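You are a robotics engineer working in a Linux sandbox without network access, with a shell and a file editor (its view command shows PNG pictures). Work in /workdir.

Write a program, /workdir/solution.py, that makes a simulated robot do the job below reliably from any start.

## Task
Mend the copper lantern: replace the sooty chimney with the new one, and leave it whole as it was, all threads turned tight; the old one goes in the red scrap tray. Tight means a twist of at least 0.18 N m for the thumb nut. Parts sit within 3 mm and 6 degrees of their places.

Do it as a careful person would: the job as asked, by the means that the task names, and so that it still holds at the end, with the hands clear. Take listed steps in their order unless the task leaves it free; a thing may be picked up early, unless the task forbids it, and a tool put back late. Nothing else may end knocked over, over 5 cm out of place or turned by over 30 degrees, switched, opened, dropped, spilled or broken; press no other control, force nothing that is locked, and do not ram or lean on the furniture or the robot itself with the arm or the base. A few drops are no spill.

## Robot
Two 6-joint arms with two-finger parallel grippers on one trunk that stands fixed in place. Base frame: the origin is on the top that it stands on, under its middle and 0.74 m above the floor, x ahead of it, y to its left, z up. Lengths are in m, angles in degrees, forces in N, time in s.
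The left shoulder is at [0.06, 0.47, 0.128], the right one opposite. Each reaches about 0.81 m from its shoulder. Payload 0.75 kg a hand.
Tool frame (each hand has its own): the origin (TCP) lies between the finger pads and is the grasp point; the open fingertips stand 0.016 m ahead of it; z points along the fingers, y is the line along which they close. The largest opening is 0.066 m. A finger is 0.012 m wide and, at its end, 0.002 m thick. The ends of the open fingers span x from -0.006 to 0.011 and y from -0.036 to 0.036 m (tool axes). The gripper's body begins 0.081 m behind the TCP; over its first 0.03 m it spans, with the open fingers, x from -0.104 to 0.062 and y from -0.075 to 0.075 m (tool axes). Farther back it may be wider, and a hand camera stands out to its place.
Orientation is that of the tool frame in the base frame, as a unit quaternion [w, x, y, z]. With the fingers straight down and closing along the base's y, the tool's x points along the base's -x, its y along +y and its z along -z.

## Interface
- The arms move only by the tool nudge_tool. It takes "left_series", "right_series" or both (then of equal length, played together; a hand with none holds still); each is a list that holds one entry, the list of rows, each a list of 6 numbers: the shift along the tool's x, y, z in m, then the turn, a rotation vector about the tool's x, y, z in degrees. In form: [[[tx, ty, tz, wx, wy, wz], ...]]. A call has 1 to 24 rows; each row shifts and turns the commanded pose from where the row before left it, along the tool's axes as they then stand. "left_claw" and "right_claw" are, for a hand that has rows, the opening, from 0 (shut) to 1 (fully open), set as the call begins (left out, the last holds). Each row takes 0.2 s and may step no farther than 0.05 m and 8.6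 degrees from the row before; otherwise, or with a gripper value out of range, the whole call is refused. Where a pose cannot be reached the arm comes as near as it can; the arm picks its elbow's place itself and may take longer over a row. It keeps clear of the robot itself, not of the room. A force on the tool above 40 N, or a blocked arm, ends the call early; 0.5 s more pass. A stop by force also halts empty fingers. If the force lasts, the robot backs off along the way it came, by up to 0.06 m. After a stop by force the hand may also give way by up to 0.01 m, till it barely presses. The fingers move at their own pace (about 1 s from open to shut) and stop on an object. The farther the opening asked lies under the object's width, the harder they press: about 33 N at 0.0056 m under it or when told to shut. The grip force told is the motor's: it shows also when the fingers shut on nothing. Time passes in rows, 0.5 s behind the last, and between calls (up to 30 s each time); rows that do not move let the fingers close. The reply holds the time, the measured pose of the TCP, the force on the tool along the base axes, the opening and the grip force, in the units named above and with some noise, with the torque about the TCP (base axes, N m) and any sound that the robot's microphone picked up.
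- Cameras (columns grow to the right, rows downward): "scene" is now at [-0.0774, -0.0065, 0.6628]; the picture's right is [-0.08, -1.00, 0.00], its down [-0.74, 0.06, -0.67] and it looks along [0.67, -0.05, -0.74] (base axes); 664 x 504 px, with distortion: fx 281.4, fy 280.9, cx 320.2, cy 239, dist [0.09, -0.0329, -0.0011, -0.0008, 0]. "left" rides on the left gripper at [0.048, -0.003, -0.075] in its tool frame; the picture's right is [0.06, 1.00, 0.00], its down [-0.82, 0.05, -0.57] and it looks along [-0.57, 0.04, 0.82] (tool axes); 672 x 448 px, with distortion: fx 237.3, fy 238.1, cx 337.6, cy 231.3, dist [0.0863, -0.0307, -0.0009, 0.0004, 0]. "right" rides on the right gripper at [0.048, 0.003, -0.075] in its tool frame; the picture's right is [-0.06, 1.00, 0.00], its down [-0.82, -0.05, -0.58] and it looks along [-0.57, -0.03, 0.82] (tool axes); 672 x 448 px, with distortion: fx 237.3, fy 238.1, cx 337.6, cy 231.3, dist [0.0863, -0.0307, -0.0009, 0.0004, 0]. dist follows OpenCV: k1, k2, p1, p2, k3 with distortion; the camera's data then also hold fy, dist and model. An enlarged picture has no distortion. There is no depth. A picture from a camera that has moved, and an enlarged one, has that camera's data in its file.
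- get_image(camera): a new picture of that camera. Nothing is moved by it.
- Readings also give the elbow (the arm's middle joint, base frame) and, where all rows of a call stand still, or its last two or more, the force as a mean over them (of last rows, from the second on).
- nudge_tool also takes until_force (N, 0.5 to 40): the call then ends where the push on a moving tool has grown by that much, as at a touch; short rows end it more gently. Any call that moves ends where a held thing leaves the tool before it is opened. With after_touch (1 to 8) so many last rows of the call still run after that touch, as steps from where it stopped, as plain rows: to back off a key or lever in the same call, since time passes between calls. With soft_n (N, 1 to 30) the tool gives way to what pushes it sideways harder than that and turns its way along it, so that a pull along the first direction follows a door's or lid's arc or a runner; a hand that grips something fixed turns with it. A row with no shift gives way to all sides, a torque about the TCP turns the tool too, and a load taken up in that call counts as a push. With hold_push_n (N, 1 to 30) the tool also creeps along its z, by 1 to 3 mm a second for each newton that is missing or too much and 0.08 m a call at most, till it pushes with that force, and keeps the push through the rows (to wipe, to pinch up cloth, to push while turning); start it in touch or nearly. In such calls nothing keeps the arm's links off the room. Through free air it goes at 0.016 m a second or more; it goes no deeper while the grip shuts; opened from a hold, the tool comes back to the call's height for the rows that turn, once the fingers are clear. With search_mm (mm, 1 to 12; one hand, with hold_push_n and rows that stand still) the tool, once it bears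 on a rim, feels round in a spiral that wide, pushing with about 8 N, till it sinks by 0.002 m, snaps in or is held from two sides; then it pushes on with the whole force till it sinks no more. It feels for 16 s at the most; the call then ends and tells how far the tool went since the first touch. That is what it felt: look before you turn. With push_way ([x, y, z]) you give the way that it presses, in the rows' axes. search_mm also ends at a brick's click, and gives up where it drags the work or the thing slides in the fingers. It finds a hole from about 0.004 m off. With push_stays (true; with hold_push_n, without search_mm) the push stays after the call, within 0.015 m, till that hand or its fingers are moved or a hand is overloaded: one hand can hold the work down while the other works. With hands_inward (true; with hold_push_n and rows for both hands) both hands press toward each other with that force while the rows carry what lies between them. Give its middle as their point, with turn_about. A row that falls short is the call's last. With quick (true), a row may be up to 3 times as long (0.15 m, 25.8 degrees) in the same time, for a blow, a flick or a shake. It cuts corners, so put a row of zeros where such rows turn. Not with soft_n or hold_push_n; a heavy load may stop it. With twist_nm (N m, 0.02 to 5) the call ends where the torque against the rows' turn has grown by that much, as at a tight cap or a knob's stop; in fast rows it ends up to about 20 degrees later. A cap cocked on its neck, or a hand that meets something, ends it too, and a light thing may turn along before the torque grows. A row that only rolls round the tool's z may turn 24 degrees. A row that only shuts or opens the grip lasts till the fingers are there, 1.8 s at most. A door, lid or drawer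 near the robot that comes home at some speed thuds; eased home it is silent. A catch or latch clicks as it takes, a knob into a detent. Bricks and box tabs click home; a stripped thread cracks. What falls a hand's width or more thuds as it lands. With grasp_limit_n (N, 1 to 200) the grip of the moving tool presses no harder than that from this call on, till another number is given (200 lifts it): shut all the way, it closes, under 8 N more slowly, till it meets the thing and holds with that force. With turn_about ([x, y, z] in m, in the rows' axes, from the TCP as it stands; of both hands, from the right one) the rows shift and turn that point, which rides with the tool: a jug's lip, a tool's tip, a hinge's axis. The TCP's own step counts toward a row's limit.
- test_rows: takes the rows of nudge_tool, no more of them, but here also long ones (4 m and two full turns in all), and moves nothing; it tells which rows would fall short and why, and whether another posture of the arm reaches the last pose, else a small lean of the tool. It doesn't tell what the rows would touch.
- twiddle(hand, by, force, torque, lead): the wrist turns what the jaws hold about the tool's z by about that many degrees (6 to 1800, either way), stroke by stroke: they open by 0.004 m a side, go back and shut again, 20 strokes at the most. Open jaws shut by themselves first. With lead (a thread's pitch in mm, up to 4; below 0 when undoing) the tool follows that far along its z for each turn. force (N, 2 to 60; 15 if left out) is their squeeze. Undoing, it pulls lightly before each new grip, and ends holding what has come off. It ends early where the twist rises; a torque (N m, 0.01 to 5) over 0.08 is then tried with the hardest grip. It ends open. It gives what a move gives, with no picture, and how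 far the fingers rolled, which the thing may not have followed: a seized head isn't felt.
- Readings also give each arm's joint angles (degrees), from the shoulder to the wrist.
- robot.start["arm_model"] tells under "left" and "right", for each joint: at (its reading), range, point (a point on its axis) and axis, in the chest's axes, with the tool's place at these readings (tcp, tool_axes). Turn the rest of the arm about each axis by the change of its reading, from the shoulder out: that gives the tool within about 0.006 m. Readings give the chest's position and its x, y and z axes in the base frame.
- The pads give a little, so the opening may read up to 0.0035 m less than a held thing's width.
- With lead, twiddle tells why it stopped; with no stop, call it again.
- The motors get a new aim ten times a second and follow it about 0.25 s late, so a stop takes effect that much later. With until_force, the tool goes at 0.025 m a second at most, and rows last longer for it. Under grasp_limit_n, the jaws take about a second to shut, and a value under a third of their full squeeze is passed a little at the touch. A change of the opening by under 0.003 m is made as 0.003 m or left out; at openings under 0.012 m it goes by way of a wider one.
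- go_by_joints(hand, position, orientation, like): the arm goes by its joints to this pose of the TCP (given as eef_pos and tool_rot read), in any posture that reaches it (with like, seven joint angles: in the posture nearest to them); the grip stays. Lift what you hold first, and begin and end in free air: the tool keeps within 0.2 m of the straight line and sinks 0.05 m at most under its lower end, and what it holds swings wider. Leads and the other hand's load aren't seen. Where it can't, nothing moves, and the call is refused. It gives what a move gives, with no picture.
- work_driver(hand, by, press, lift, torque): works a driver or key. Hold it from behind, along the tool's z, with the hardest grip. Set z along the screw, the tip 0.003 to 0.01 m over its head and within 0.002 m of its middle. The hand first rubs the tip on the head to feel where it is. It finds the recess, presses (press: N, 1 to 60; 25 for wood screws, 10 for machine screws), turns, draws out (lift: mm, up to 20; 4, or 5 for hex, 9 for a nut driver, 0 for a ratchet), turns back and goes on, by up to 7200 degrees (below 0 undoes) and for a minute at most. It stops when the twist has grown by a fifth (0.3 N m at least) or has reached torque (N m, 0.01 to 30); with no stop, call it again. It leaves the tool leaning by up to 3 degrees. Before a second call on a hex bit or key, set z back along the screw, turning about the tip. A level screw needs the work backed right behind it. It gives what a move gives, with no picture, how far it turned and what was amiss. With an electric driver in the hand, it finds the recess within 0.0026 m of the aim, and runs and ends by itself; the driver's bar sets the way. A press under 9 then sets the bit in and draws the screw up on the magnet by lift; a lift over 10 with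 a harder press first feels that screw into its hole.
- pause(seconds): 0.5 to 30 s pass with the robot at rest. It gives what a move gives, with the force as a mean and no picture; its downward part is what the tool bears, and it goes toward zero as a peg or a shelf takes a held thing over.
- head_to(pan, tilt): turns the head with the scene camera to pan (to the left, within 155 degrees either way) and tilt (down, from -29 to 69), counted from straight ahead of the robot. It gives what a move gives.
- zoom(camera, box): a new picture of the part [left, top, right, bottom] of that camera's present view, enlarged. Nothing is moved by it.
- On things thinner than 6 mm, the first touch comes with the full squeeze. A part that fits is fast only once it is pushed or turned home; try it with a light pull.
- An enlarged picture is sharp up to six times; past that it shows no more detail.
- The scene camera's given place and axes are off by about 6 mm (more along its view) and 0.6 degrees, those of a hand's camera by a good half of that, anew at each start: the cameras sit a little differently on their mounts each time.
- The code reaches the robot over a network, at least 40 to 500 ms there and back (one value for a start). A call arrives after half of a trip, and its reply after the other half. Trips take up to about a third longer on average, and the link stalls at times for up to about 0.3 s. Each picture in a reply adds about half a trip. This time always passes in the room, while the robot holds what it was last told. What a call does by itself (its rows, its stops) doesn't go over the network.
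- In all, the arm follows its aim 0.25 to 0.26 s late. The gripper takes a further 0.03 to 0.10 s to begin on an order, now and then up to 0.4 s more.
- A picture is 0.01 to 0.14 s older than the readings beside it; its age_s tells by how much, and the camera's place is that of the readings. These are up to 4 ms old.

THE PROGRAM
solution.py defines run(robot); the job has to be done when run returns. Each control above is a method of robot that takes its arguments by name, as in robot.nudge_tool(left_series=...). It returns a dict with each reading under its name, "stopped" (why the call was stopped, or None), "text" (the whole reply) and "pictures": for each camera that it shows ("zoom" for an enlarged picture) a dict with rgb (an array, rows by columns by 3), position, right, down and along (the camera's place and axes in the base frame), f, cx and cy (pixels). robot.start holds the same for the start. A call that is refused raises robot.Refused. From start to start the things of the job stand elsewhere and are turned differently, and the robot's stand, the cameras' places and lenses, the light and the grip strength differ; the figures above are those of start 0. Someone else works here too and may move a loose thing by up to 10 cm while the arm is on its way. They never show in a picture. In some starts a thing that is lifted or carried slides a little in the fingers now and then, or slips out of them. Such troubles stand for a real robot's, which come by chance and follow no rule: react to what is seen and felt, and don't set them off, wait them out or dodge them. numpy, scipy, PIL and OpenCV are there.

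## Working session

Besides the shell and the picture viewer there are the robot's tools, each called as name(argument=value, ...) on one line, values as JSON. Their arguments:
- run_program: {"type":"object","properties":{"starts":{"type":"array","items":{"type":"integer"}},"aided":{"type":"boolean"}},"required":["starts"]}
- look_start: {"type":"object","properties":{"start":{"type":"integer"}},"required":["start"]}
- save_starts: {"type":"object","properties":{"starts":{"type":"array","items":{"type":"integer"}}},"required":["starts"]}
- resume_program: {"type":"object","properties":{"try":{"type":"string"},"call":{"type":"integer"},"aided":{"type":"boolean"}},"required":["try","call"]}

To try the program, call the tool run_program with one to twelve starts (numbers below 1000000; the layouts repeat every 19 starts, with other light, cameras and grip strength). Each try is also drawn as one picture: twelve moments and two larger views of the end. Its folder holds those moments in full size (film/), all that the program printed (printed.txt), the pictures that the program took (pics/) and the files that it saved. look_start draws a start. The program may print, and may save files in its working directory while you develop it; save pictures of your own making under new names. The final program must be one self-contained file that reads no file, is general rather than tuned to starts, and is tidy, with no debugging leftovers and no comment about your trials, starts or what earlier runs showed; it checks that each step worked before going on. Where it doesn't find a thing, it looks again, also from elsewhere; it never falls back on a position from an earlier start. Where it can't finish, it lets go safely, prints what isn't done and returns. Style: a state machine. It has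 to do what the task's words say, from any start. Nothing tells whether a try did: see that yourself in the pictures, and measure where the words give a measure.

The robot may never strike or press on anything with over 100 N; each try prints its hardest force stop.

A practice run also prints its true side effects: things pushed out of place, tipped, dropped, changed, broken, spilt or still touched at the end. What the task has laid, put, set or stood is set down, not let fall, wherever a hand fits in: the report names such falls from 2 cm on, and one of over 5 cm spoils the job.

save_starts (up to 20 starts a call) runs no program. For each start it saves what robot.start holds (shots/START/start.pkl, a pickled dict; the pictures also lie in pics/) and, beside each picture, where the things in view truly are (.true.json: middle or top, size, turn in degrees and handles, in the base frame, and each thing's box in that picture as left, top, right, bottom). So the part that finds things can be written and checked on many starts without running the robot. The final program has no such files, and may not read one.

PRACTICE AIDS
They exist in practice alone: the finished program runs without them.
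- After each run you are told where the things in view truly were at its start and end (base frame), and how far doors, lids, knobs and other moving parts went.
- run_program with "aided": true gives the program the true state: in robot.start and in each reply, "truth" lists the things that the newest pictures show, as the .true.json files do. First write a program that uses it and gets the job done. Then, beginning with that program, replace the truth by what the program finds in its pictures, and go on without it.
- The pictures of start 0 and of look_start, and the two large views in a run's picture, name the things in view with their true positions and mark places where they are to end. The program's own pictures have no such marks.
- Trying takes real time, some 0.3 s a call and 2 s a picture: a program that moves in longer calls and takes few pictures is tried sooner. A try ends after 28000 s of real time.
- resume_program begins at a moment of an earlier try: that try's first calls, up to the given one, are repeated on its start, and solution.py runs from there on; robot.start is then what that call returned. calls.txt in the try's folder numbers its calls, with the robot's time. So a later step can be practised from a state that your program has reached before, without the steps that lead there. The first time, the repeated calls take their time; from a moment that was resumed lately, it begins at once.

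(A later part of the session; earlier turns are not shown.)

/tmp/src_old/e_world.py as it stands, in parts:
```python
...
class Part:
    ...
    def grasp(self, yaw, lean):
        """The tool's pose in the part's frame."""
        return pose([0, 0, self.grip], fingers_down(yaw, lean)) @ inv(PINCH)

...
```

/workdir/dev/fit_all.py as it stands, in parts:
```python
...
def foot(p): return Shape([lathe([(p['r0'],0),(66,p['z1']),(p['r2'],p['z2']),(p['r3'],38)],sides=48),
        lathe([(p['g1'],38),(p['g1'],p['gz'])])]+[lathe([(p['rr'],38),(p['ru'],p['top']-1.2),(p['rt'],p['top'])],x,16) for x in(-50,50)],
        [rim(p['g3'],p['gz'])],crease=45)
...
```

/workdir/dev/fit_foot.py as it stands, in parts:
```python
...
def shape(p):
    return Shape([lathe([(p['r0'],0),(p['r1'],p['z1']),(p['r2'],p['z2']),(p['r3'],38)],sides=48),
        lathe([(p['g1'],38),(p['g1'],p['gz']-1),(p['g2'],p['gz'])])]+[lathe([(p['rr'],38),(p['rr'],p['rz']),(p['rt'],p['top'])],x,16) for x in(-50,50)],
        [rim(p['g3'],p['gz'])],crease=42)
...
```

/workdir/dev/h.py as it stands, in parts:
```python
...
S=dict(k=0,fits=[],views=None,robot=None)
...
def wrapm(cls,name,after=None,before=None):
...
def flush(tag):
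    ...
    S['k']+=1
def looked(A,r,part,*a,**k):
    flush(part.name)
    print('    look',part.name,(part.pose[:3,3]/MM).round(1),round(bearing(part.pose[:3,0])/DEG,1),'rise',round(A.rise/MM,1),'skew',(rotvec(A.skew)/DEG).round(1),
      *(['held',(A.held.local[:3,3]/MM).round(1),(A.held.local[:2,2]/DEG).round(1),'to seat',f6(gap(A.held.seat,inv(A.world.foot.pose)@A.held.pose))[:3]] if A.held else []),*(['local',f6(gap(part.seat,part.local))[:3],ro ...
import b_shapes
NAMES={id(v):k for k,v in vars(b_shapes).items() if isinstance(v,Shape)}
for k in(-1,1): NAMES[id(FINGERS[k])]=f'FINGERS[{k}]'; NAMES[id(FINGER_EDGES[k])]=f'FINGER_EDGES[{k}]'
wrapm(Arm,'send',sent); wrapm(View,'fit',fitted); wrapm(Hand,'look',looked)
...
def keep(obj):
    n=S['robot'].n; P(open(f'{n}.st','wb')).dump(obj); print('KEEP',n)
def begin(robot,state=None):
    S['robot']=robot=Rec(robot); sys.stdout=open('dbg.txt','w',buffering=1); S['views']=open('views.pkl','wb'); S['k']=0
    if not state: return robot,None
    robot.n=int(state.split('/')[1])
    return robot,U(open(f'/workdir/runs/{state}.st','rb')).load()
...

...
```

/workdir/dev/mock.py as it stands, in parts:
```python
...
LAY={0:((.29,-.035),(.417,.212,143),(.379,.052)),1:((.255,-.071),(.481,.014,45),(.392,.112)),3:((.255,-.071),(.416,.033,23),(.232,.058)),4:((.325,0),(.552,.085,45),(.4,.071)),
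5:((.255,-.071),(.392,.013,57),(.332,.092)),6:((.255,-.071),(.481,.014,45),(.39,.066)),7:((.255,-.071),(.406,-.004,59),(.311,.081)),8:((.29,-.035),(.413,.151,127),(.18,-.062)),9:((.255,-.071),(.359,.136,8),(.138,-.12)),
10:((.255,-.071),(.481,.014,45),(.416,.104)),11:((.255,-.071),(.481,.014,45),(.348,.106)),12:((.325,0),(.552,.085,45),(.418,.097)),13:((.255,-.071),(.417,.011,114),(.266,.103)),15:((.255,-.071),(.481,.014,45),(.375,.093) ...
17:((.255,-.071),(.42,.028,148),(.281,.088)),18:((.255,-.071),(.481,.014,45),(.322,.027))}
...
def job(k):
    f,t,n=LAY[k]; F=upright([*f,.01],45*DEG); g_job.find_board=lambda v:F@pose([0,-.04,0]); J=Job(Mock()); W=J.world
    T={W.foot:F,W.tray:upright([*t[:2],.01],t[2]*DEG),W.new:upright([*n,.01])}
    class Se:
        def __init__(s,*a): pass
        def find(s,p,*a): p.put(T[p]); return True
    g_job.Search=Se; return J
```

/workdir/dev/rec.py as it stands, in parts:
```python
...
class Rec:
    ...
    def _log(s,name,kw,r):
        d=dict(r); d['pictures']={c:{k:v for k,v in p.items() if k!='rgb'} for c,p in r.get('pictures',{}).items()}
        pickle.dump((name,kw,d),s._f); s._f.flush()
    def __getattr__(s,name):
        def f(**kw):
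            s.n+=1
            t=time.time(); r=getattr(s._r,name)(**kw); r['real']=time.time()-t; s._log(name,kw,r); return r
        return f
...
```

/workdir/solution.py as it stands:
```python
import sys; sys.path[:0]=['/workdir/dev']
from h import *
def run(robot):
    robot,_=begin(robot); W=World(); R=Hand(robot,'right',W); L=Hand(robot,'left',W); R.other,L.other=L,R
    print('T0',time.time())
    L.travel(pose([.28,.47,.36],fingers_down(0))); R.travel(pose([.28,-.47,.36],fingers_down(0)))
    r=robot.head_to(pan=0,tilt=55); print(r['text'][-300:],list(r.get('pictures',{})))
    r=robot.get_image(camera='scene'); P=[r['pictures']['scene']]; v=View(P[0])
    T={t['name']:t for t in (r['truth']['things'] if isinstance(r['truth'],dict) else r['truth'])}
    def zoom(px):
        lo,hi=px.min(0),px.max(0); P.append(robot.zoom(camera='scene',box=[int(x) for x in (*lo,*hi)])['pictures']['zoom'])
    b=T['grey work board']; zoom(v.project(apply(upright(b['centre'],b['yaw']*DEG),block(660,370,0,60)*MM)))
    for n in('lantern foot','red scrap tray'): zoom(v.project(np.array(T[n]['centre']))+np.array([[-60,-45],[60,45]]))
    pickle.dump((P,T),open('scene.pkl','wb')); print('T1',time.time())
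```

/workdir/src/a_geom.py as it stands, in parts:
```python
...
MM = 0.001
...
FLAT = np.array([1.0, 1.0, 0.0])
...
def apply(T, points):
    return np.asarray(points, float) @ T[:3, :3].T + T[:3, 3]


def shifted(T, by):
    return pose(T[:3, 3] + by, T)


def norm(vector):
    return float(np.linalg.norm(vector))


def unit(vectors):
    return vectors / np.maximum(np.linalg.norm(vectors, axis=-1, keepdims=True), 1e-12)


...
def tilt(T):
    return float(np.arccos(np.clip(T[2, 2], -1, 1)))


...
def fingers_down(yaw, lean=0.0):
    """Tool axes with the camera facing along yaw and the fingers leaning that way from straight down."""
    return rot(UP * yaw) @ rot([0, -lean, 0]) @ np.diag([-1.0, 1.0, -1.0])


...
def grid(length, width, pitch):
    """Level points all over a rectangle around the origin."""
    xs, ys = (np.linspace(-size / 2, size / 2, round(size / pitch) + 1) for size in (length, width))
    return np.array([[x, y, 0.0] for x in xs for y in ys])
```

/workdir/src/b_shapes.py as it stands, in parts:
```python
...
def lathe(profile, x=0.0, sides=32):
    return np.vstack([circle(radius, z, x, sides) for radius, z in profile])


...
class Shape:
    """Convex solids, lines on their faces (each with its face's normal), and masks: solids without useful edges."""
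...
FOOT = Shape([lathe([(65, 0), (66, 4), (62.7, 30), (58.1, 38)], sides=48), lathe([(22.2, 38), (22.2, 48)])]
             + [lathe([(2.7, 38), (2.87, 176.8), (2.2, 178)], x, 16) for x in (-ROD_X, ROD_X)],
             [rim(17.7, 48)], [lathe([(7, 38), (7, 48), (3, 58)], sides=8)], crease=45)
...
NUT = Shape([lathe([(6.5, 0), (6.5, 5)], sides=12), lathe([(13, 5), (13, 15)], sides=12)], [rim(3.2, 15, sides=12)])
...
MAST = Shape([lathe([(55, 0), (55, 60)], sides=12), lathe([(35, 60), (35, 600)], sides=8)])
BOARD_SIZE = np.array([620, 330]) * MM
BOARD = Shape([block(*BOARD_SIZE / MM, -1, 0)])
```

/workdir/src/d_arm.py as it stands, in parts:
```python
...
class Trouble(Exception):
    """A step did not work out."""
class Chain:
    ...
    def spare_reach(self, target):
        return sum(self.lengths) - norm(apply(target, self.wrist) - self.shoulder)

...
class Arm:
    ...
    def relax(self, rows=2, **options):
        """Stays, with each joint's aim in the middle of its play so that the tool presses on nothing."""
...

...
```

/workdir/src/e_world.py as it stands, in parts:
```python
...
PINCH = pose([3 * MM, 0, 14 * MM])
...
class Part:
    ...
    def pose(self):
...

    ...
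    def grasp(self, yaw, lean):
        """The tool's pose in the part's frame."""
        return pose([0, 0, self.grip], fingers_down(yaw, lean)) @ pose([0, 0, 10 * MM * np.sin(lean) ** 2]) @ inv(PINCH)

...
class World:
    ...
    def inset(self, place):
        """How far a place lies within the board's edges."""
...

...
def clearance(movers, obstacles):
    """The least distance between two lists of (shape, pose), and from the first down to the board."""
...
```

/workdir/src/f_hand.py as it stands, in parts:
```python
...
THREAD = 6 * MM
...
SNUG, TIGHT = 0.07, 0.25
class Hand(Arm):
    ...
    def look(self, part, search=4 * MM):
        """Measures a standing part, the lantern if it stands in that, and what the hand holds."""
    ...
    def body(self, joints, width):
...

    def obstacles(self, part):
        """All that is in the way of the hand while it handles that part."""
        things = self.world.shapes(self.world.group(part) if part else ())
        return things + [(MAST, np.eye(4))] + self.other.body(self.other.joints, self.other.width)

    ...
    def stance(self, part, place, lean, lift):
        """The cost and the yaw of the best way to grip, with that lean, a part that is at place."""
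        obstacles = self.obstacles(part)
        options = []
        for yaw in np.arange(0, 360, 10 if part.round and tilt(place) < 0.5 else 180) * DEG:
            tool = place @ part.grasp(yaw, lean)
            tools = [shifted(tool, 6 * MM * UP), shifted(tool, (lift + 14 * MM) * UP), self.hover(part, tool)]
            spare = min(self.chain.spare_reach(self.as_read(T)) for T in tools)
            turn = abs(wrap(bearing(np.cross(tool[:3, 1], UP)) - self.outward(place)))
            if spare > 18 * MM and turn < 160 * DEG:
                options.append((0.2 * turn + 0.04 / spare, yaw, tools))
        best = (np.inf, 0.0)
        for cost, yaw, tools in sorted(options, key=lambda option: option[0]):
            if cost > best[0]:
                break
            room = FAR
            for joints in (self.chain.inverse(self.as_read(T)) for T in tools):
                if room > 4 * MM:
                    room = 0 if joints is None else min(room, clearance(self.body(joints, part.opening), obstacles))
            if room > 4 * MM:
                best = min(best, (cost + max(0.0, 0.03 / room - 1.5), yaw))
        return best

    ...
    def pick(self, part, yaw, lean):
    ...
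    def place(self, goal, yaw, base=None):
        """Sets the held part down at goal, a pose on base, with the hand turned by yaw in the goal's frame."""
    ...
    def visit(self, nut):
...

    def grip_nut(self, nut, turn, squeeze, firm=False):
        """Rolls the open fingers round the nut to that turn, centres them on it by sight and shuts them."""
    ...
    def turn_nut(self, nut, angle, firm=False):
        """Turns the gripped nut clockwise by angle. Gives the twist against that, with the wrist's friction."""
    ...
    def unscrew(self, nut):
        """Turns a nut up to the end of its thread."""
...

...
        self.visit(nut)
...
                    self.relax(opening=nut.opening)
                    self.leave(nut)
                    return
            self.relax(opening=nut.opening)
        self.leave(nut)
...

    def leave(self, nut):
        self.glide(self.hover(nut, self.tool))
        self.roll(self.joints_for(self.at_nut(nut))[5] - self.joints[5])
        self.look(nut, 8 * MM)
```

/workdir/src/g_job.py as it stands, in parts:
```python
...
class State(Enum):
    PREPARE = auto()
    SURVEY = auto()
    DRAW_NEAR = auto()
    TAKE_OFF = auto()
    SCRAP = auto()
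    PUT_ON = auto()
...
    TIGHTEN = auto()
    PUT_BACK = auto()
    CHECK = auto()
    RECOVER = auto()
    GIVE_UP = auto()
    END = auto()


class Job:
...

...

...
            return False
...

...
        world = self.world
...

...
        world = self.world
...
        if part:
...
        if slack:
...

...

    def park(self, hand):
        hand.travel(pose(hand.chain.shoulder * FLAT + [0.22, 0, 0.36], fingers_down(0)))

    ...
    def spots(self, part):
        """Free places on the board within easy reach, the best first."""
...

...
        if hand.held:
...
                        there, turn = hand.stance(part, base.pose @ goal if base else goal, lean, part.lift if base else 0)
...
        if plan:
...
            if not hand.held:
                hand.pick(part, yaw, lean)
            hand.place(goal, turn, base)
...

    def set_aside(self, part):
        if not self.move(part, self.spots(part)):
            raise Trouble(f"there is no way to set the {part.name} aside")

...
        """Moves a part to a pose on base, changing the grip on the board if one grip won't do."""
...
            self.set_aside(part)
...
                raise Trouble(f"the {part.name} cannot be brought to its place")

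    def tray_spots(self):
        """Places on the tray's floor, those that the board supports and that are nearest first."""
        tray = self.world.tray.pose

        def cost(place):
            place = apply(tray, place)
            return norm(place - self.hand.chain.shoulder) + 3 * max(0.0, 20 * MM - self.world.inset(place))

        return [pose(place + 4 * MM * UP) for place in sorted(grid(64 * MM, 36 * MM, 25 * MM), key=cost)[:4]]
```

```bash
cd /workdir; python - <<'EOF'
p='src/e_world.py'; s=open(p).read()
s=s.replace("fingers_down(yaw, lean)) @ inv(PINCH)","fingers_down(yaw, lean)) @ pose([0, 0, 10 * MM * np.sin(lean) ** 2]) @ inv(PINCH)")
s=s.replace("grip=56","grip=58")
open(p,'w').write(s)
p='src/f_hand.py'; s=open(p).read()
s=s.replace('''    def leave(self, nut):''','''    def tighten(self, nut):
        """Turns a snug nut on in small steps until it takes the full twist."""
        self.visit(nut)
        for _ in range(4):
            self.grip_nut(nut, 30 * DEG, 60, firm=True)
            for _ in range(12):
                if self.turn_nut(nut, 5 * DEG, firm=True) > 0.1 + TIGHT:
                    self.relax(opening=nut.opening)
                    self.leave(nut)
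                    return
            self.relax(opening=nut.opening)
        self.leave(nut)
        raise Trouble("the thumb nut does not come tight")

    def leave(self, nut):''')
open(p,'w').write(s)
p='src/g_job.py'; s=open(p).read()
s=s.replace("picks.append((cost + 3 * lean, lean, yaw))","picks.append((cost + 3 * lean + (lean > 0), lean, yaw))").replace("all(3 * lean < cost + 0.3 for","all(3 * lean + 1 < cost + 0.3 for")
s=s.replace('''    def park(self, hand):''','''    def run(self, state=State.PREPARE):
        while state is not State.END:
            state = getattr(self, state.name.lower())() or self.next_state()

    def seated(self, part):
        if part.base is not self.world.foot:
            return False
        miss = gap(part.seat, part.local)
        return (norm(miss[:2]) < 3 * MM and tilt(part.local) < 6 * DEG
                and miss[2] < 3 * MM + THREAD * (part.shape is NUT and part not in self.snug))

    def next_part(self):
        """The lowest part that is not in its place, and those on the lantern that are in its way."""
        world = self.world
        stack = [world.new, world.globe, world.cowl, world.yoke]
        for k, part in enumerate(stack + world.nuts):
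            if not self.seated(part):
                over = (stack + world.nuts)[k + 1:] if part in stack else []
                return part, [p for p in over if p.base is world.foot]
        return None, []

    def next_state(self):
        world = self.world
        part, in_the_way = self.next_part()
        slack = [nut for nut in world.nuts if nut not in self.tight]
        if (part or slack) and not self.handy(world.foot.pose, 32 * MM):
            return State.DRAW_NEAR
        if in_the_way:
            return State.TAKE_OFF
        if world.old.base is not world.tray:
            return State.SCRAP
        if any(self.seated(nut) and nut not in self.snug for nut in world.nuts):
            return State.RUN_DOWN
        if part:
            return State.PUT_ON
        if slack:
            return State.TIGHTEN
        if norm(gap(world.foot.pose, self.home)[:2]) > 25 * MM or norm(gap(world.foot.pose, self.home)[3:]) > 15 * DEG:
            return State.PUT_BACK
        return State.CHECK

    def handy(self, place, spare):
        """Whether the hand reaches both nuts from straight above, with that much to spare, of a lantern at place."""
        return all(self.hand.chain.spare_reach(place @ nut.seat @ nut.grasp(0, 0)) > spare for nut in self.world.nuts)

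    def draw_near(self):
        """Lifts the lantern by its ring to a nearby free place within good reach, out of the way to the far things."""
        world, hand = self.world, self.hand
        start, obstacles = world.foot.pose, hand.obstacles(world.foot)
        lines = [(p.pose[:3, 3] - hand.chain.shoulder) * FLAT for p in (world.new, world.tray)]

        def cost(shift):
            way = (start[:3, 3] + shift - hand.chain.shoulder) * FLAT
            return norm(shift) + sum(1.5 * max(0.0, 0.09 - norm(np.cross(unit(line), way))) for line in lines if norm(line) > norm(way))

        def free(shift):
            return (self.handy(shifted(start, shift), 52 * MM) and world.inset(start[:3, 3] + shift) > 85 * MM
                    and all(clearance([(FOOT, shifted(start, share * shift + 25 * MM * UP))], obstacles) > (5 + 20 * share) * MM
                            for share in (1, 0.75, 0.5, 0.25)))

        shift = next(filter(free, sorted(grid(0.4, 0.4, 20 * MM), key=cost)), None)
        if shift is None or not self.move(world.foot, [shifted(start, shift)]):
            raise Trouble("the lantern cannot be brought within reach")

    def put_back(self):
        if not self.move(self.world.foot, [self.home]):
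            raise Trouble("the lantern cannot be put back")

    def take_off(self):
        part = self.next_part()[1][-1]
        if part.shape is NUT:
            self.snug.discard(part)
            self.tight.discard(part)
            self.hand.unscrew(part)
        self.set_aside(part)

    def scrap(self):
        self.deliver(self.world.old, self.tray_spots(), self.world.tray)

    def put_on(self):
        part = self.next_part()[0]
        self.deliver(part, [part.seat], self.world.foot)

    def run_down(self):
        nut = next(nut for nut in self.world.nuts if self.seated(nut) and nut not in self.snug)
        self.hand.run_down(nut)
        self.snug.add(nut)

    def tighten(self):
        nut = next(nut for nut in self.world.nuts if nut not in self.tight)
        self.hand.tighten(nut)
        self.tight.add(nut)

    def check(self):
        self.park(self.hand)
        return State.END

    def park(self, hand):''')
s=s.replace("    TIGHTEN = auto()","    RUN_DOWN = auto()\n    TIGHTEN = auto()")
a=s.index("    def move(self"); b=s.index("    def tray_spots")
s=s[:a]+'''    def move(self, part, goals, base=None):
        """Takes a part to one of these poses on base, the earlier the better. False if no grip suits both ends."""
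        hand, world = self.hand, self.world
        leans = np.radians(range(0, 11 if world.foot in (base, part.base) else 66, 5))
        if hand.held:
            leans = [np.arctan2(-part.local[0, 2], -part.local[2, 2])]
        least, plan = np.inf, None
        for lean in leans:
            cost = 3 * lean + (lean > 2 * DEG)
            if cost < least:
                here, yaw = (0.0, None) if hand.held else hand.stance(part, part.pose, lean, part.lift if part.base else 0)
                for rank, goal in enumerate(goals):
                    if cost + here + 0.3 * rank < least:
                        there, turn = hand.stance(part, base.pose @ goal if base else goal, lean, part.lift if base else 0)
                        if cost + here + 0.3 * rank + there < least:
                            least, plan = cost + here + 0.3 * rank + there, (yaw, lean, goal, turn)
        if plan:
            yaw, lean, goal, turn = plan
            if not hand.held:
                hand.pick(part, yaw, lean)
            hand.place(goal, turn, base)
            hand.look(base if base is world.tray else part, 10 * MM)
        return plan is not None

    def set_aside(self, part):
        if not self.move(part, self.spots(part)):
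            raise Trouble(f"there is no way to set the {part.name} aside")

    def deliver(self, part, goals, base):
        """Moves a part to a pose on base, changing the grip on the board if one grip won't do."""
        if not self.move(part, goals, base):
            self.set_aside(part)
            if not self.move(part, goals, base):
                raise Trouble(f"the {part.name} cannot be brought to its place")

'''+s[b:]
open(p,'w').write(s)
p='dev/h.py'; s=open(p).read()
s+='''
def entered(J,n):
    print('=====',n,J.hand.reply['time'],'cpu',round(time.process_time()))
    if S['robot'] is not None and S.get('views'): keep(J)
for st in State:
    n=st.name.lower()
    if hasattr(Job,n): wrapm(Job,n,None,lambda J,n=n:entered(J,n))
'''
open(p,'w').write(s)
EOF
cat > dev/mk.py <<'EOF'
import sys; sys.path[:0]=['/workdir/dev']
from mock import *
import io
for k in ([int(x) for x in sys.argv[1:]] or LAY):
    J=job(k); so=sys.stdout; sys.stdout=b=io.StringIO(); t=time.time(); e=''
    try: J.run()
    except Exception: e=traceback.format_exc()[-700:]
    sys.stdout=so; L=b.getvalue().split('\n')
    if len(sys.argv)>1: print('\n'.join(l for l in L if l and l[0] not in ' ='))
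    print(k,'calls',J.robot.n,'moves',sum(l.startswith('PICK') for l in L),'leans',[l.split()[-1] for l in L if l.startswith('PICK') and not l.endswith(' 0')],'cpu',round(time.time()-t),e,*[l for l in L if l.startswith(('Trouble','Not'))])
EOF
python dev/mk.py 0
```

```text
PICK lantern [290. -35.  10.] yaw -17 lean 0
PLACE lantern [ 330. -155.   10.] None yaw -4
UNSCREW 50
PICK thumb nut [ 365. -120.  183.] yaw -4 lean 0
PLACE thumb nut [ 165. -123.   10.] None yaw 0
UNSCREW -50
PICK thumb nut [ 294. -191.  183.] yaw -5 lean 0
PLACE thumb nut [  91. -176.   10.] None yaw 0
PICK yoke [ 330. -155.  172.] yaw -4 lean 0
PLACE yoke [ 185. -247.   10.] None yaw 0
PICK cowl [ 330. -155.  132.] yaw -4 lean 0
PLACE cowl [219. -28.  10.] None yaw 0
PICK globe [ 330. -155.   48.] yaw -4 lean 0
PLACE globe [ 258. -300.   10.] None yaw 0
PICK sooty chimney [ 330. -155.   48.] yaw 26 lean 0
PLACE sooty chimney [ 112. -239.   10.] None yaw 0
PICK sooty chimney [ 112. -239.   10.] yaw -40 lean 60
PLACE sooty chimney [-11.  18.   4.] scrap tray yaw -9
PICK new chimney [379.  52.  10.] yaw 1 lean 25
PLACE new chimney [ 112. -239.   10.] None yaw 0
PICK new chimney [ 112. -239.   10.] yaw 0 lean 0
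PLACE new chimney [ 0.  0. 38.] lantern yaw 26
PICK globe [ 258. -300.   10.] yaw 0 lean 0
PLACE globe [ 0.  0. 38.] lantern yaw -4
PICK cowl [219. -28.  10.] yaw 0 lean 0
PLACE cowl [  0.   0. 122.] lantern yaw -4
PICK yoke [ 185. -247.   10.] yaw 0 lean 0
PLACE yoke [  0.   0. 162.] lantern yaw -4
PICK thumb nut [  91. -176.   10.] yaw 0 lean 0
PLACE thumb nut [-50.   0. 167.] lantern yaw -5
RUN_DOWN -50
PICK thumb nut [ 165. -123.   10.] yaw 0 lean 0
PLACE thumb nut [ 50.   0. 167.] lantern yaw -4
RUN_DOWN 50
TIGHTEN -50
TIGHTEN 50
PICK lantern [ 330. -155.   10.] yaw -4 lean 0
PLACE lantern [290. -35.  10.] None yaw -17
0 calls 656 moves 16 leans ['60', '25'] cpu 80 
```

```bash
cd /workdir; python - <<'EOF'
p='src/b_shapes.py'; s=open(p).read()
s=s.replace("BOARD_SIZE = ","ARM_BASE = Shape([lathe([(125, 0), (125, 25)], sides=8), lathe([(80, 25), (80, 80), (50, 170)], sides=8)])\nBOARD_SIZE = ")
open(p,'w').write(s)
p='src/f_hand.py'; s=open(p).read()
s=s.replace("""        return things + [(MAST, np.eye(4))] + self.other.body(self.other.joints, self.other.width)""","""        robot = [(MAST, np.eye(4)), (ARM_BASE, pose(self.chain.shoulder * FLAT))]
        return things + robot + self.other.body(self.other.joints, self.other.width)""")
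s=s.replace("if spare > 18 * MM and turn","if 18 * MM < spare < 0.35 and turn")
open(p,'w').write(s)
p='dev/rec.py'; s=open(p).read()
s=s.replace("s._log(name,kw,r); return r","s._log(name,kw,r); s.last=r; return r")
open(p,'w').write(s)
p='dev/h.py'; s=open(p).read()
s=s.replace("def looked(A,r,part,*a,**k):\n    flush(part.name)\n","""def looked(A,r,part,*a,**k):
    flush(part.name); t=getattr(S['robot'],'last',{}).get('truth')
    if t:
        p=A.held or part; L=[x for x in (t['things'] if isinstance(t,dict) else t) if 'centre' in x]; c=apply(p.pose,p.shape.middle)
        M=sorted([x for x in L if p.name in x['name'] and 'leaf' not in x['name']],key=lambda x:norm(c-x['centre']))[:1]+[x for x in L if x['name']=='lantern foot' and p is not A.world.foot]
        print('      true',*[(np.array(x['centre'])/MM).astype(int) for x in M])
""")
open(p,'w').write(s)
EOF
cat > full.py <<'EOF'
import sys; sys.path[:0]=['/workdir/dev']
from h import *
def run(robot):
    robot,_=begin(robot)
    try: Job(robot).run()
    except Exception: flush('end'); print(traceback.format_exc()[-1500:])
EOF
cp full.py solution.py; python dev/mk.py 0 4 | grep -E 'chimney|calls|lantern \['
```

```text
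PICK lantern [290. -35.  10.] yaw -17 lean 0
PLACE lantern [ 330. -155.   10.] None yaw -4
PICK sooty chimney [ 330. -155.   48.] yaw 26 lean 0
PLACE sooty chimney [ 112. -239.   10.] None yaw 0
PICK sooty chimney [ 112. -239.   10.] yaw -70 lean 60
PLACE sooty chimney [-11.  18.   4.] scrap tray yaw -9
PICK new chimney [379.  52.  10.] yaw 1 lean 20
PLACE new chimney [ 112. -239.   10.] None yaw -50
PICK new chimney [ 112. -239.   10.] yaw 0 lean 0
PLACE new chimney [ 0.  0. 38.] lantern yaw 26
PICK lantern [ 330. -155.   10.] yaw -4 lean 0
PLACE lantern [290. -35.  10.] None yaw -17
0 calls 654 moves 16 leans ['60', '20'] cpu 84 
PICK lantern [325.   0.  10.] yaw -16 lean 20
PLACE lantern [205. -80.  10.] None yaw -25
PICK sooty chimney [205. -80.  48.] yaw 5 lean 0
PLACE sooty chimney [ 293. -265.   10.] None yaw 0
PICK sooty chimney [ 293. -265.   10.] yaw -50 lean 50
PLACE sooty chimney [-32. -18.   4.] scrap tray yaw -2
PICK new chimney [400.  71.  10.] yaw 2 lean 30
PLACE new chimney [ 293. -265.   10.] None yaw -20
PICK new chimney [ 293. -265.   10.] yaw 0 lean 0
PLACE new chimney [ 0.  0. 38.] lantern yaw 5
PICK lantern [205. -80.  10.] yaw -25 lean 20
PLACE lantern [325.   0.  10.] None yaw -16
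4 calls 654 moves 16 leans ['20', '50', '30', '20'] cpu 86 
```

run_program(starts=[6,0,13,4], aided=true)

```text
start 6: the program ran to its end; ended at 516 s after 360 calls; force stops 0; side effects: ln chimney old is still touched; picture: runs/022_start6/film.png
truly, at the start (base frame, m): new chimney middle [0.39, 0.066, 0.046], turned 75.0 degrees; ribbed amber globe middle [0.255, -0.071, 0.093], turned 45.0 degrees; copper cowl middle [0.255, -0.071, 0.152], turned 45.0 degrees; brass yoke middle [0.255, -0.071, 0.189], turned 45.0 degrees; thumb nut middle [0.219, -0.106, 0.184], turned 45.0 degrees; thumb nut middle [0.29, -0.035, 0.184], turned 45.0 degrees; sooty chimney middle [0.255, -0.071, 0.084], turned 45.0 degrees; scrap top [0.481, 0.014, 0.014], turned 45.0 degrees; lantern leaflet middle [0.278, 0.369, 0.133], turned 57.0 degrees
truly, at the end (base frame, m): new chimney middle [0.39, 0.066, 0.046], turned 75.0 degrees; ribbed amber globe middle [0.402, -0.154, 0.055], turned 26.0 degrees; copper cowl middle [0.011, -0.207, 0.03], turned 86.0 degrees; brass yoke middle [0.205, -0.274, 0.027], turned 58.0 degrees; thumb nut middle [0.126, -0.174, 0.017], turned -11.0 degrees; thumb nut middle [0.33, -0.23, 0.017], turned -24.0 degrees; sooty chimney middle [0.474, -0.012, 0.05], turned -57.0 degrees; scrap top [0.481, 0.014, 0.014], turned 45.0 degrees; red scrap tray middle [0.481, 0.014, 0.022], turned 45.0 degrees; grey work board middle [0.283, -0.099, 0.005], turned 45.0 degrees; lantern foot middle [0.254, -0.071, 0.1], turned 45.0 degrees; lantern leaflet middle [0.278, 0.369, 0.133], turned 57.0 degrees

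start 0: the program ran to its end; ended at 47 s after 37 calls; force stops 0; side effects: ln fount was pushed out of place; ln yoke is still touched; picture: runs/022_start0/film.png
truly, at the start (base frame, m): new chimney middle [0.379, 0.052, 0.046], turned -1.0 degrees; ribbed amber globe middle [0.29, -0.035, 0.093], turned 45.0 degrees; copper cowl middle [0.29, -0.035, 0.152], turned 45.0 degrees; brass yoke middle [0.29, -0.035, 0.189], turned 45.0 degrees; thumb nut middle [0.255, -0.071, 0.184], turned 45.0 degrees; thumb nut middle [0.325, 0.0, 0.184], turned 45.0 degrees; sooty chimney middle [0.29, -0.035, 0.084], turned 45.0 degrees; scrap top [0.417, 0.212, 0.014], turned 143.0 degrees; lantern foot middle [0.29, -0.035, 0.1], turned 45.0 degrees; red scrap tray middle [0.417, 0.212, 0.023], turned 143.0 degrees; grey work board middle [0.318, -0.064, 0.005], turned 45.0 degrees; lantern leaflet middle [0.328, 0.397, 0.133], turned 43.0 degrees
truly, at the end (base frame, m): new chimney middle [0.379, 0.052, 0.046], turned 0.0 degrees; ribbed amber globe middle [0.225, -0.062, 0.109], turned 44.0 degrees; copper cowl middle [0.208, -0.069, 0.165], turned 44.0 degrees; brass yoke middle [0.197, -0.073, 0.2], turned 44.0 degrees; thumb nut middle [0.164, -0.106, 0.181], turned 44.0 degrees; thumb nut middle [0.233, -0.04, 0.21], turned 44.0 degrees; sooty chimney middle [0.228, -0.061, 0.1], turned 43.0 degrees; scrap top [0.417, 0.212, 0.014], turned 143.0 degrees; lantern foot middle [0.224, -0.063, 0.115], turned 44.0 degrees; grey work board middle [0.318, -0.064, 0.005], turned 45.0 degrees; lantern leaflet middle [0.328, 0.397, 0.133], turned 43.0 degrees; red scrap tray middle [0.417, 0.212, 0.022], turned 143.0 degrees

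start 13: the program ran to its end; ended at 700 s after 520 calls; force stops 0; side effects: ln chimney is still touched; picture: runs/022_start13/film.png
truly, at the start (base frame, m): new chimney middle [0.266, 0.103, 0.046], turned -159.0 degrees; ribbed amber globe middle [0.255, -0.071, 0.093], turned 45.0 degrees; copper cowl middle [0.255, -0.071, 0.152], turned 45.0 degrees; brass yoke middle [0.255, -0.071, 0.189], turned 45.0 degrees; thumb nut middle [0.219, -0.106, 0.184], turned 45.0 degrees; thumb nut middle [0.29, -0.035, 0.184], turned 45.0 degrees; sooty chimney middle [0.255, -0.071, 0.084], turned 45.0 degrees; scrap top [0.417, 0.011, 0.014], turned 114.0 degrees; lantern foot middle [0.255, -0.071, 0.1], turned 45.0 degrees; red scrap tray middle [0.417, 0.011, 0.023], turned 114.0 degrees; grey work board middle [0.283, -0.099, 0.005], turned 45.0 degrees; lantern leaflet middle [0.285, 0.393, 0.133], turned 51.0 degrees
truly, at the end (base frame, m): new chimney middle [0.258, -0.067, 0.094], turned -149.0 degrees; ribbed amber globe middle [0.097, -0.25, 0.055], turned 62.0 degrees; copper cowl middle [-0.002, -0.202, 0.03], turned 85.0 degrees; brass yoke middle [0.201, -0.271, 0.027], turned 57.0 degrees; thumb nut middle [0.115, -0.169, 0.018], turned 1.0 degrees; thumb nut middle [0.329, -0.229, 0.018], turned -35.0 degrees; sooty chimney middle [0.417, -0.024, 0.05], turned 13.0 degrees; scrap top [0.417, 0.012, 0.014], turned 114.0 degrees; lantern foot middle [0.255, -0.07, 0.1], turned 45.0 degrees; grey work board middle [0.283, -0.099, 0.005], turned 45.0 degrees; red scrap tray middle [0.417, 0.012, 0.022], turned 114.0 degrees; lantern leaflet middle [0.285, 0.393, 0.133], turned 51.0 degrees

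start 4: the program ran to its end; ended at 52 s after 39 calls; force stops 0; side effects: ln fount was pushed out of place; ln yoke is still touched; picture: runs/022_start4/film.png
truly, at the start (base frame, m): new chimney middle [0.4, 0.071, 0.046], turned 49.0 degrees; ribbed amber globe middle [0.325, 0.0, 0.093], turned 45.0 degrees; copper cowl middle [0.325, 0.0, 0.152], turned 45.0 degrees; brass yoke middle [0.325, 0.0, 0.189], turned 45.0 degrees; thumb nut middle [0.29, -0.035, 0.184], turned 45.0 degrees; thumb nut middle [0.361, 0.035, 0.184], turned 45.0 degrees; sooty chimney middle [0.325, 0.0, 0.084], turned 45.0 degrees; scrap top [0.552, 0.085, 0.014], turned 45.0 degrees; lantern foot middle [0.325, 0.0, 0.1], turned 45.0 degrees; grey work board middle [0.354, -0.028, 0.005], turned 45.0 degrees; red scrap tray middle [0.552, 0.085, 0.023], turned 45.0 degrees
truly, at the end (base frame, m): new chimney middle [0.4, 0.071, 0.046], turned 49.0 degrees; ribbed amber globe middle [0.254, -0.049, 0.113], turned 43.0 degrees; copper cowl middle [0.229, -0.064, 0.164], turned 43.0 degrees; brass yoke middle [0.214, -0.074, 0.197], turned 43.0 degrees; thumb nut middle [0.184, -0.102, 0.168], turned 43.0 degrees; thumb nut middle [0.248, -0.043, 0.217], turned 43.0 degrees; sooty chimney middle [0.258, -0.048, 0.105], turned 43.0 degrees; scrap top [0.551, 0.085, 0.014], turned 45.0 degrees; lantern foot middle [0.252, -0.051, 0.119], turned 43.0 degrees; grey work board middle [0.353, -0.028, 0.005], turned 45.0 degrees; lantern leaflet middle [0.292, 0.581, 0.133], turned 113.0 degrees; red scrap tray middle [0.551, 0.085, 0.022], turned 45.0 degrees
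```

```bash
cd /workdir; cat > lg.sh <<'EOF'
#!/bin/bash
cat /workdir/runs/$1*/dbg.txt | tr -s ' ' | sed 's/\[ /[/g; s/ \]/]/g'
EOF
chmod +x lg.sh; ./lg.sh 022_start0 | grep -v '^ fit' | cut -c1-190 | head -62
```

```text
===== prepare 0.0 cpu 1
KEEP 0
 #1 1.5 r travel/sweep 4 [278.7 -470.1 358.7] lag [-0.5 1.2 1.8 0. -0.4 -0.6] F [0.3 -1.4 -4.] Tz 0.07 w 66.0
 travel 0.0 s
 #2 5.3 l travel/sweep 16 [277.5 468.9 364.2] lag [1.2 0.9 0.2 -0.7 -0. 1.1] F [4.2 -1.4 4.5] Tz 0.05 w 66.0
 travel 0.0 s
calib [-1. -1.7 1. 0.2 0. 0.1]
===== survey 7.8 cpu 1
KEEP 6
 #7 9.2 r travel/sweep 3 [278.5 -469.9 361.] lag [-0.4 0.2 1.2 0.2 -0.1 -0.6] F [-1.7 -0.7 -4.8] Tz 0.04 w 66.0
 travel 0.0 s
FIND lantern True [282. -41. 10.] 0
FIND scrap tray True [412. 207. 10.] 0
FIND new chimney True [375. 46. 10.] 0
 #12 18.0 r travel/sweep 17 [253.5 -97.2 284.3] lag [-0.4 0.1 1.6 -0. -0.4 -0.2] F [-4.3 -6.7 -4.5] Tz 0.02 w 66.0
 #13 19.4 r travel/sweep 4 [275.1 -52.1 244.3] lag [-0.2 0.3 1.3 -0.3 0. 0.6] F [-4.8 -8.4 -4.3] Tz -0.13 w 66.0
 travel 1.0 s
 true [290 -35 100]
 look lantern [293.3 -36.6 10.] 44.1 rise 1.0 skew [1.2 2.2 -0.]
 true [290 -35 100]
 look lantern [293.4 -36.6 10.] 43.9 rise 0.9 skew [1.5 2.1 0.]
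===== draw_near 19.4 cpu 7
KEEP 15
PICK lantern [293. -37. 10.] yaw -18 lean 0
 #16 22.8 r travel/sweep 3 [274.8 -50.7 254.7] lag [-0.2 0.8 0.7 0.1 0.2 0.1] F [-4.5 -9.6 -6.1] Tz -0.01 w 29.9
 #17 24.6 r travel/sweep 6 [295.7 -34.9 246.8] lag [0.3 0.3 1.5 0.1 -0.3 -0.3] F [-4.9 -9.8 -5.9] Tz 0.09 w 29.9
 #18 25.8 r travel/sweep 3 [296.3 -32.8 236.7] lag [-0.3 1.9 0.3 -0.2 -0.1 -0.2] F [6.6 11.3 4.7] Tz -0.07 w 29.9
 travel 1.2 s
 true [290 -35 100]
 look lantern [292.6 -35.7 10.] 44.2 rise 1.3 skew [1.3 2.2 -0.]
 #20 27.9 r settle/glide 4 [295.2 -32. 225.9] lag [-0.3 2.6 -1.1 0.1 0.9 0.2] F [6.1 10.7 4.4] Tz -0.07 w 29.9
 #21 28.9 r pick/settle 2 [294.4 -33.4 224.7] lag [-0.3 2.1 -0.1 0.2 0.1 -0.2] F [5.1 8.7 3.2] Tz 0.05 w 29.9
 true [290 -35 100]
 look lantern [292.9 -35.5 10.] 44.1 rise 0.3 skew [1.4 2.2 0.]
 #23 30.4 r settle/glide 3 [295. -33.1 213.9] lag [0.4 2.5 -0.8 0.1 0.7 -0.4] F [5.3 10.6 4.] Tz 0.05 w 29.9
 #24 31.3 r pick/settle 2 [294.9 -33.6 212.3] lag [0.4 2.3 -0.5 -0.3 0.5 -0.2] F [6.3 8.6 4.4] Tz 0.07 w 29.9
 #25 32.7 r shut/relax 4 [295. -33.5 212.3] lag [0. 1.4 0.3 -0.1 0.1 0.] F [-0.7 -2.5 0.3] Tz 0.03 w 5.4
 #26 33.9 r settle/glide 3 [295. -33.2 212.4] lag [0.1 1.5 1.3 0.1 -0. 0.1] F [-7.1 -10.5 -10.3] Tz -0.11 w 5.4
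 #27 35.1 r settle/glide 3 [294.8 -33.7 212.5] lag [0.3 3.3 1.6 -0. 0.1 -0.5] F [-0.9 -1. -14.] Tz 0.01 w 5.4
 #28 36.3 r settle/glide 3 [295.7 -32.9 212.7] lag [-0.3 4. 1.9 0.1 0.4 -0.5] F [0.1 -1.5 -16.2] Tz 0.06 w 5.4
 #29 37.5 r settle/glide 3 [294.6 -32.4 214.1] lag [-0.3 4.5 1.9 0. 0.1 -0.5] F [-0.4 -1.4 -21.5] Tz 0.07 w 5.4
PLACE lantern [193. -77. 10.] None yaw -27
 #30 40.5 r place/glide 12 [203.3 -79.3 224.6] lag [-1.2 3.5 0.4 -0.6 0. -0.4] F [7. 11.7 -8.8] Tz 0.02 w 5.4
 #32 41.6 r place/creep 2 [200.6 -74.2 225.2] lag [-1.5 1.4 1.6 -0.7 -0.1 0.4] F [1. -7.4 -15.] Tz -0.07 w 5.4
 #33 42.8 r place/creep 2 [199.9 -73.8 224.9] lag [-1.4 1.2 -0.5 -0.7 0.1 0.1] F [4.6 5.7 6.5] Tz -0.08 w 5.4
 #34 43.8 r place/creep 2 [199.8 -73.6 224.9] lag [-1.4 1. -0.5 -0.7 0. -0.4] F [6.3 5.5 7.1] Tz 0.06 w 5.4
 #35 44.8 r place/creep 2 [199.6 -73.9 224.9] lag [-1.3 0.8 -0.5 -0.7 -0. -0.4] F [6. 6.9 7.8] Tz 0.07 w 5.4
 #36 45.8 r place/creep 2 [199.4 -74.1 224.9] lag [-1.3 0.6 -0.3 -0.7 -0.2 -0.3] F [6.1 6.3 9.] Tz 0.08 w 5.4
 #37 46.8 r place/creep 2 [199.6 -73.8 224.8] lag [-1.3 0.7 -0.7 -0.8 -0.2 0.2] F [6.4 5.8 10.4] Tz 0.0 w 5.4
Traceback (most recent call last):
 File "solution.py", line 5, in run
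 try: Job(robot).run()
 ~~~~~~~~~~~~~~^^
 File "/workdir/src/g_job.py", line 33, in run
 state = getattr(self, state.name.lower())() or self.next_state()
 ~~~~~~~~~~~~~~~~~~~~~~~~~~~~~~~~~^^
 File "/workdir/dev/h.py", line 15, in g
 try: r=f(self,*a,**k); return r
 ~^^^^^^^^^^^^^
 File "/workdir/src/g_job.py", line 92, in draw_near
 if shift is None or not self.move(world.foot, [shifted(start, shift)]):
 ~~~~~~~~~^^^^^^^^^^^^^^^^^^^^^^^^^^^^^^^^^^^^^
```

```bash
cd /workdir; ./lg.sh 022_start6 | grep -B22 Traceback | cut -c1-190; ./lg.sh 022_start13 | tail -3;  ./lg.sh 022_start13 | grep -A48 'PLACE new chimney.*lantern' | cut -c1-190
```

```text
 fit 61 305 0.8 [0. -0. 0. -0. -0. -0.8]
 true [106 -256 46] [254 -70 100]
 look sooty chimney [107. -251.6 10.] 48.7 rise -2.9 skew [-1.6 -1. -0.]
 #347 494.7 r settle/glide 4 [111.6 -254.3 81.3] lag [-0.8 0.2 -0.1 -1. 0.2 -0.] F [0. -0.2 2.2] Tz 0.0 w 43.0
 #348 495.6 r pick/settle 2 [109.7 -253.2 82.3] lag [-0.7 1. -0.2 -0.9 0.1 -0.1] F [2.9 2.2 0.3] Tz 0.01 w 43.0
 #349 496.6 r pick/settle 2 [109.1 -252.3 80.5] lag [-0.7 0. -0. -0.7 -0. -0.1] F [1.3 -0.6 1.4] Tz 0.03 w 43.0
 #350 498.0 r shut/relax 4 [108.4 -252.8 79.6] lag [-0.2 0.7 0.3 -0.9 0.1 -0.] F [0.7 0.4 -0.6] Tz 0.05 w 30.6
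 #351 499.1 r settle/glide 3 [108.3 -252.7 89.6] lag [-0.2 0.9 0.7 -0.8 -0.1 -0.5] F [0. -0.1 -3.6] Tz 0.01 w 30.6
PLACE sooty chimney [-32. -18. 4.] scrap tray yaw -3
 #352 503.7 r travel/sweep 4 [108.2 -252.8 129.] lag [-0.2 1. 0.7 -0.7 -0.1 -0.5] F [0.1 -0.7 -3.4] Tz -0.01 w 30.6
 #353 508.3 r travel/sweep 20 [423.5 -45.4 196.9] lag [0.5 1.3 -0.3 -0.2 1. -0.6] F [-5.2 -6. -4.1] Tz 0.09 w 30.6
 #354 509.9 r travel/sweep 5 [460.3 -14.8 120.9] lag [0.3 0.9 0.6 -0.2 0.3 -0.6] F [-4.7 -4.8 -1.6] Tz 0.02 w 30.6
 travel 3.3 s
 fit 62 188 0.82 [0.4 1. -1.2 -0.1 0.6 -0.1]
 fit 62 341 0.8 [2.1 1.9 0. -0.2 0.2 0.]
 true [465 -15 84] [254 -70 100]
 look scrap tray [478.6 23.3 10.] 42.6 rise 8.4 skew [-2.9 0.4 -0.] held [27.9 0.4 65.2] [-24.6 -0.4] to seat [188.1 -106.6 13.4]
 #356 511.8 r settle/glide 4 [465.9 -14.9 114.9] lag [-0.3 1.1 -0.4 -0. 0.6 -1.] F [1.3 1.2 1.3] Tz 0.04 w 30.6
 #357 513.1 r place/glide 4 [466.1 -13.2 97.8] lag [-0.2 0.9 -0.7 -0.6 0.8 -0.1] F [2.2 0.4 3.2] Tz 0.05 w 30.6
 #358 514.1 r place/creep 2 [466.6 -12.4 97.4] lag [0.2 0.9 -0.7 -0.6 0.3 0.1] F [1.8 2.9 5.2] Tz -0.04 w 30.6
 #359 515.0 r place/creep 2 [466.9 -12.2 97.3] lag [0.2 0.7 -0.5 -0.5 -0.2 0.1] F [3.3 3.7 5.5] Tz -0.02 w 30.6
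 #360 516.0 r place/creep 2 [466.8 -12.8 97.2] lag [0.2 0.7 -0.7 -0.5 0.3 0.1] F [0.6 0.4 5.] Tz -0.08 w 30.6
Traceback (most recent call last):
d_arm.Trouble: the new chimney does not go into its place

PLACE new chimney [0. 0. 38.] lantern yaw 10
 #396 591.1 r travel/sweep 8 [301. -116.4 239.4] lag [0.2 2. 0.7 -0.5 0. 0.7] F [0.2 -0.3 -4.1] Tz -0.09 w 31.2
 #397 592.7 r travel/sweep 5 [258.8 -73.2 158.7] lag [-0.1 0.6 -0.2 -0.5 0.2 -0.1] F [2. 0.7 1.9] Tz 0.08 w 31.2
 travel 2.3 s
 fit 70 137 0.88 [0. 0.2 -0.4 -0.4 0.3 0.2]
 fit 70 371 0.84 [-0.4 -1. -2.8 -0.9 0.2 -2.6]
 true [257 -68 122] [255 -70 100]
 look lantern [256.3 -76. 10.] 43.7 rise -3.8 skew [-0.1 -2.1 -0.] held [3.8 0.1 71.9] [-0.6 -0.1] to seat [1.2 -0.8 41.7]
 #399 594.4 r settle/glide 3 [257.7 -72.9 149.3] lag [-0.2 0.5 0. -0.2 -0.1 -0.] F [1. 1.2 2.7] Tz 0.05 w 31.2
 #400 596.4 r settle/glide 4 [256.6 -72.7 135.8] lag [0.1 0.8 -0.2 -0.6 0.3 0.4] F [1.3 1.8 1.8] Tz 0.0 w 31.0
 fit 71 130 0.87 [-0. -0.1 -0.1 -0. -0. 0.2]
 fit 71 420 0.82 [0.1 0.3 -0.4 -0. -0.1 -0.3]
 true [255 -68 96] [255 -70 100]
 look lantern [256.4 -75.7 10.] 43.4 rise -3.6 skew [-0.1 -2. -0.] held [4. 0.1 72.] [-0.6 -0.1] to seat [-0.8 -0.2 16.1]
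 #402 597.8 r insert/creep 2 [256.6 -72.9 134.2] lag [0.4 2.2 -0.1 -0.6 0.3 0.3] F [3.3 6. -0.2] Tz 0.05 w 31.0
 #403 598.8 r insert/creep 2 [257. -71.8 134.2] lag [0.5 2.1 -0.3 -0.7 0.3 0.6] F [2.6 6.7 0.9] Tz -0.02 w 31.0
 #404 599.8 r insert/creep 2 [257.2 -71.6 134.] lag [0.4 0.5 -0.2 -0.6 0. 0.5] F [-0.3 0.4 5.] Tz -0.02 w 31.0
 #405 600.9 r insert/creep 2 [257.2 -71.6 133.9] lag [0.4 0.5 -0.3 -0.5 -0. 0.5] F [1. 2.8 8.2] Tz -0.04 w 31.0
 #406 601.9 r insert/creep 2 [257.3 -71.6 133.9] lag [0.4 0.5 -0.4 -0.5 0.3 0.6] F [-1.7 -1. 6.5] Tz -0.04 w 31.0
 #407 602.9 r insert/creep 2 [257.3 -71.6 133.9] lag [0.4 0.4 -0.4 -0.4 0.4 0.5] F [-1. -0.5 7.] Tz -0.07 w 31.0
 fit 72 130 0.86 [-0. 0. 0. 0. 0. 0.1]
 fit 72 450 0.81 [-0.1 0. -0.3 -0.1 -0.1 -0.1]
 true [256 -66 94] [255 -70 100]
 look lantern [256.3 -75.6 10.] 43.4 rise -3.2 skew [0.1 -2. -0.] held [3.9 0.2 71.9] [-0.6 -0.1] to seat [1.4 1.1 14.3]
 #409 604.2 r insert/creep 2 [257.4 -71.6 134.4] lag [0.4 0.6 0.6 -0.4 -0.1 0.4] F [-1.4 -1.9 2.] Tz -0.03 w 31.0
 #410 605.3 r insert/creep 2 [257.4 -72. 134.3] lag [-0. 0.5 -0.2 -0.4 -0. 0.4] F [-0.5 -0.7 4.1] Tz -0.06 w 31.0
 #411 606.3 r insert/creep 2 [257.3 -72.2 134.2] lag [-0. 0.5 -0.3 -0.4 0.1 0.3] F [-0.8 -1.8 4.5] Tz -0.08 w 31.0
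 #412 607.3 r insert/creep 2 [257.5 -71.6 134.1] lag [0. 0.3 -0.2 -0.5 0.1 0.2] F [1.2 2.8 10.3] Tz 0.05 w 31.0
 #413 608.3 r insert/creep 2 [257.5 -71.9 134.1] lag [0. 0.4 -0.2 -0.5 -0. 0.2] F [0. -1.2 5.6] Tz 0.01 w 31.0
 #414 609.3 r insert/creep 2 [257.5 -72. 134.1] lag [0. 0.3 -0.3 -0.5 -0. 0.2] F [1.7 0.9 7.] Tz 0.06 w 31.0
 fit 73 130 0.88 [-0. 0. 0.1 0.5 0.2 0.1]
 fit 73 444 0.81 [-0.1 0. -0.1 0. -0. -0.1]
 true [256 -66 94] [255 -70 100]
 look lantern [256.3 -75.7 10.] 43.4 rise -3.2 skew [0.1 -2.1 -0.] held [3.5 0.6 71.8] [-0.2 -0.5] to seat [1.4 1. 14.2]
 fit 74 130 0.88 [0. 0. -0. 0. 0. 0.1]
 fit 74 448 0.81 [0. 0. 0.1 -0. 0. 0.1]
 true [256 -66 94] [255 -70 100]
 look lantern [256.3 -75.6 10.] 43.4 rise -3.2 skew [0.1 -2. -0.] held [3.4 0.6 71.8] [-0.2 -0.5] to seat [1.4 1.1 14.2]
 #417 611.0 r insert/creep 2 [257.3 -72.5 134.3] lag [-0.1 0.5 0.7 -0.2 -0.1 0.1] F [-2.5 -6.2 -0.6] Tz 0.06 w 31.0
 #418 612.0 r insert/creep 2 [257.3 -72.5 134.3] lag [-0.1 0.4 0.7 -0.3 -0. 0.] F [-2.2 -5.6 0.] Tz 0.03 w 31.0
 #419 613.0 r insert/creep 2 [257.4 -72.3 134.3] lag [-0.1 0.4 0.6 -0.3 0.1 0.] F [-3.1 -7.2 0.5] Tz 0.02 w 31.0
 #420 614.1 r insert/creep 2 [257.7 -71.4 134.1] lag [-0.1 0.4 -0.3 -0.3 0.2 0.1] F [1.8 3.1 9.8] Tz 0.04 w 31.0
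 fit 75 130 0.88 [-0. -0.1 0.1 -0. 0.1 -0.1]
 fit 75 441 0.81 [0. -0. 0. -0. 0. 0.]
 true [256 -66 94] [255 -70 100]
 look lantern [256.4 -75.5 10.] 43.4 rise -3.3 skew [0. -2.1 -0.] held [3.6 0.7 71.7] [-0.2 -0.6] to seat [1.4 1. 14.3]
 #422 615.4 r insert/creep 2 [257.4 -72.2 133.9] lag [-0.1 0.5 -0.3 -0.3 -0. 0.1] F [0.2 -1.2 3.5] Tz 0.03 w 31.0
 #423 616.5 r insert/creep 2 [257.3 -72.4 133.9] lag [-0.1 0.5 -0.2 -0.3 0. 0.1] F [0.2 -2.6 3.9] Tz 0.05 w 31.0
 #424 617.5 r insert/creep 2 [257.3 -72.3 133.8] lag [-0.1 0.4 -0.2 -0.3 0.3 0.2] F [-0.1 -1.5 7.5] Tz 0.03 w 31.0
```

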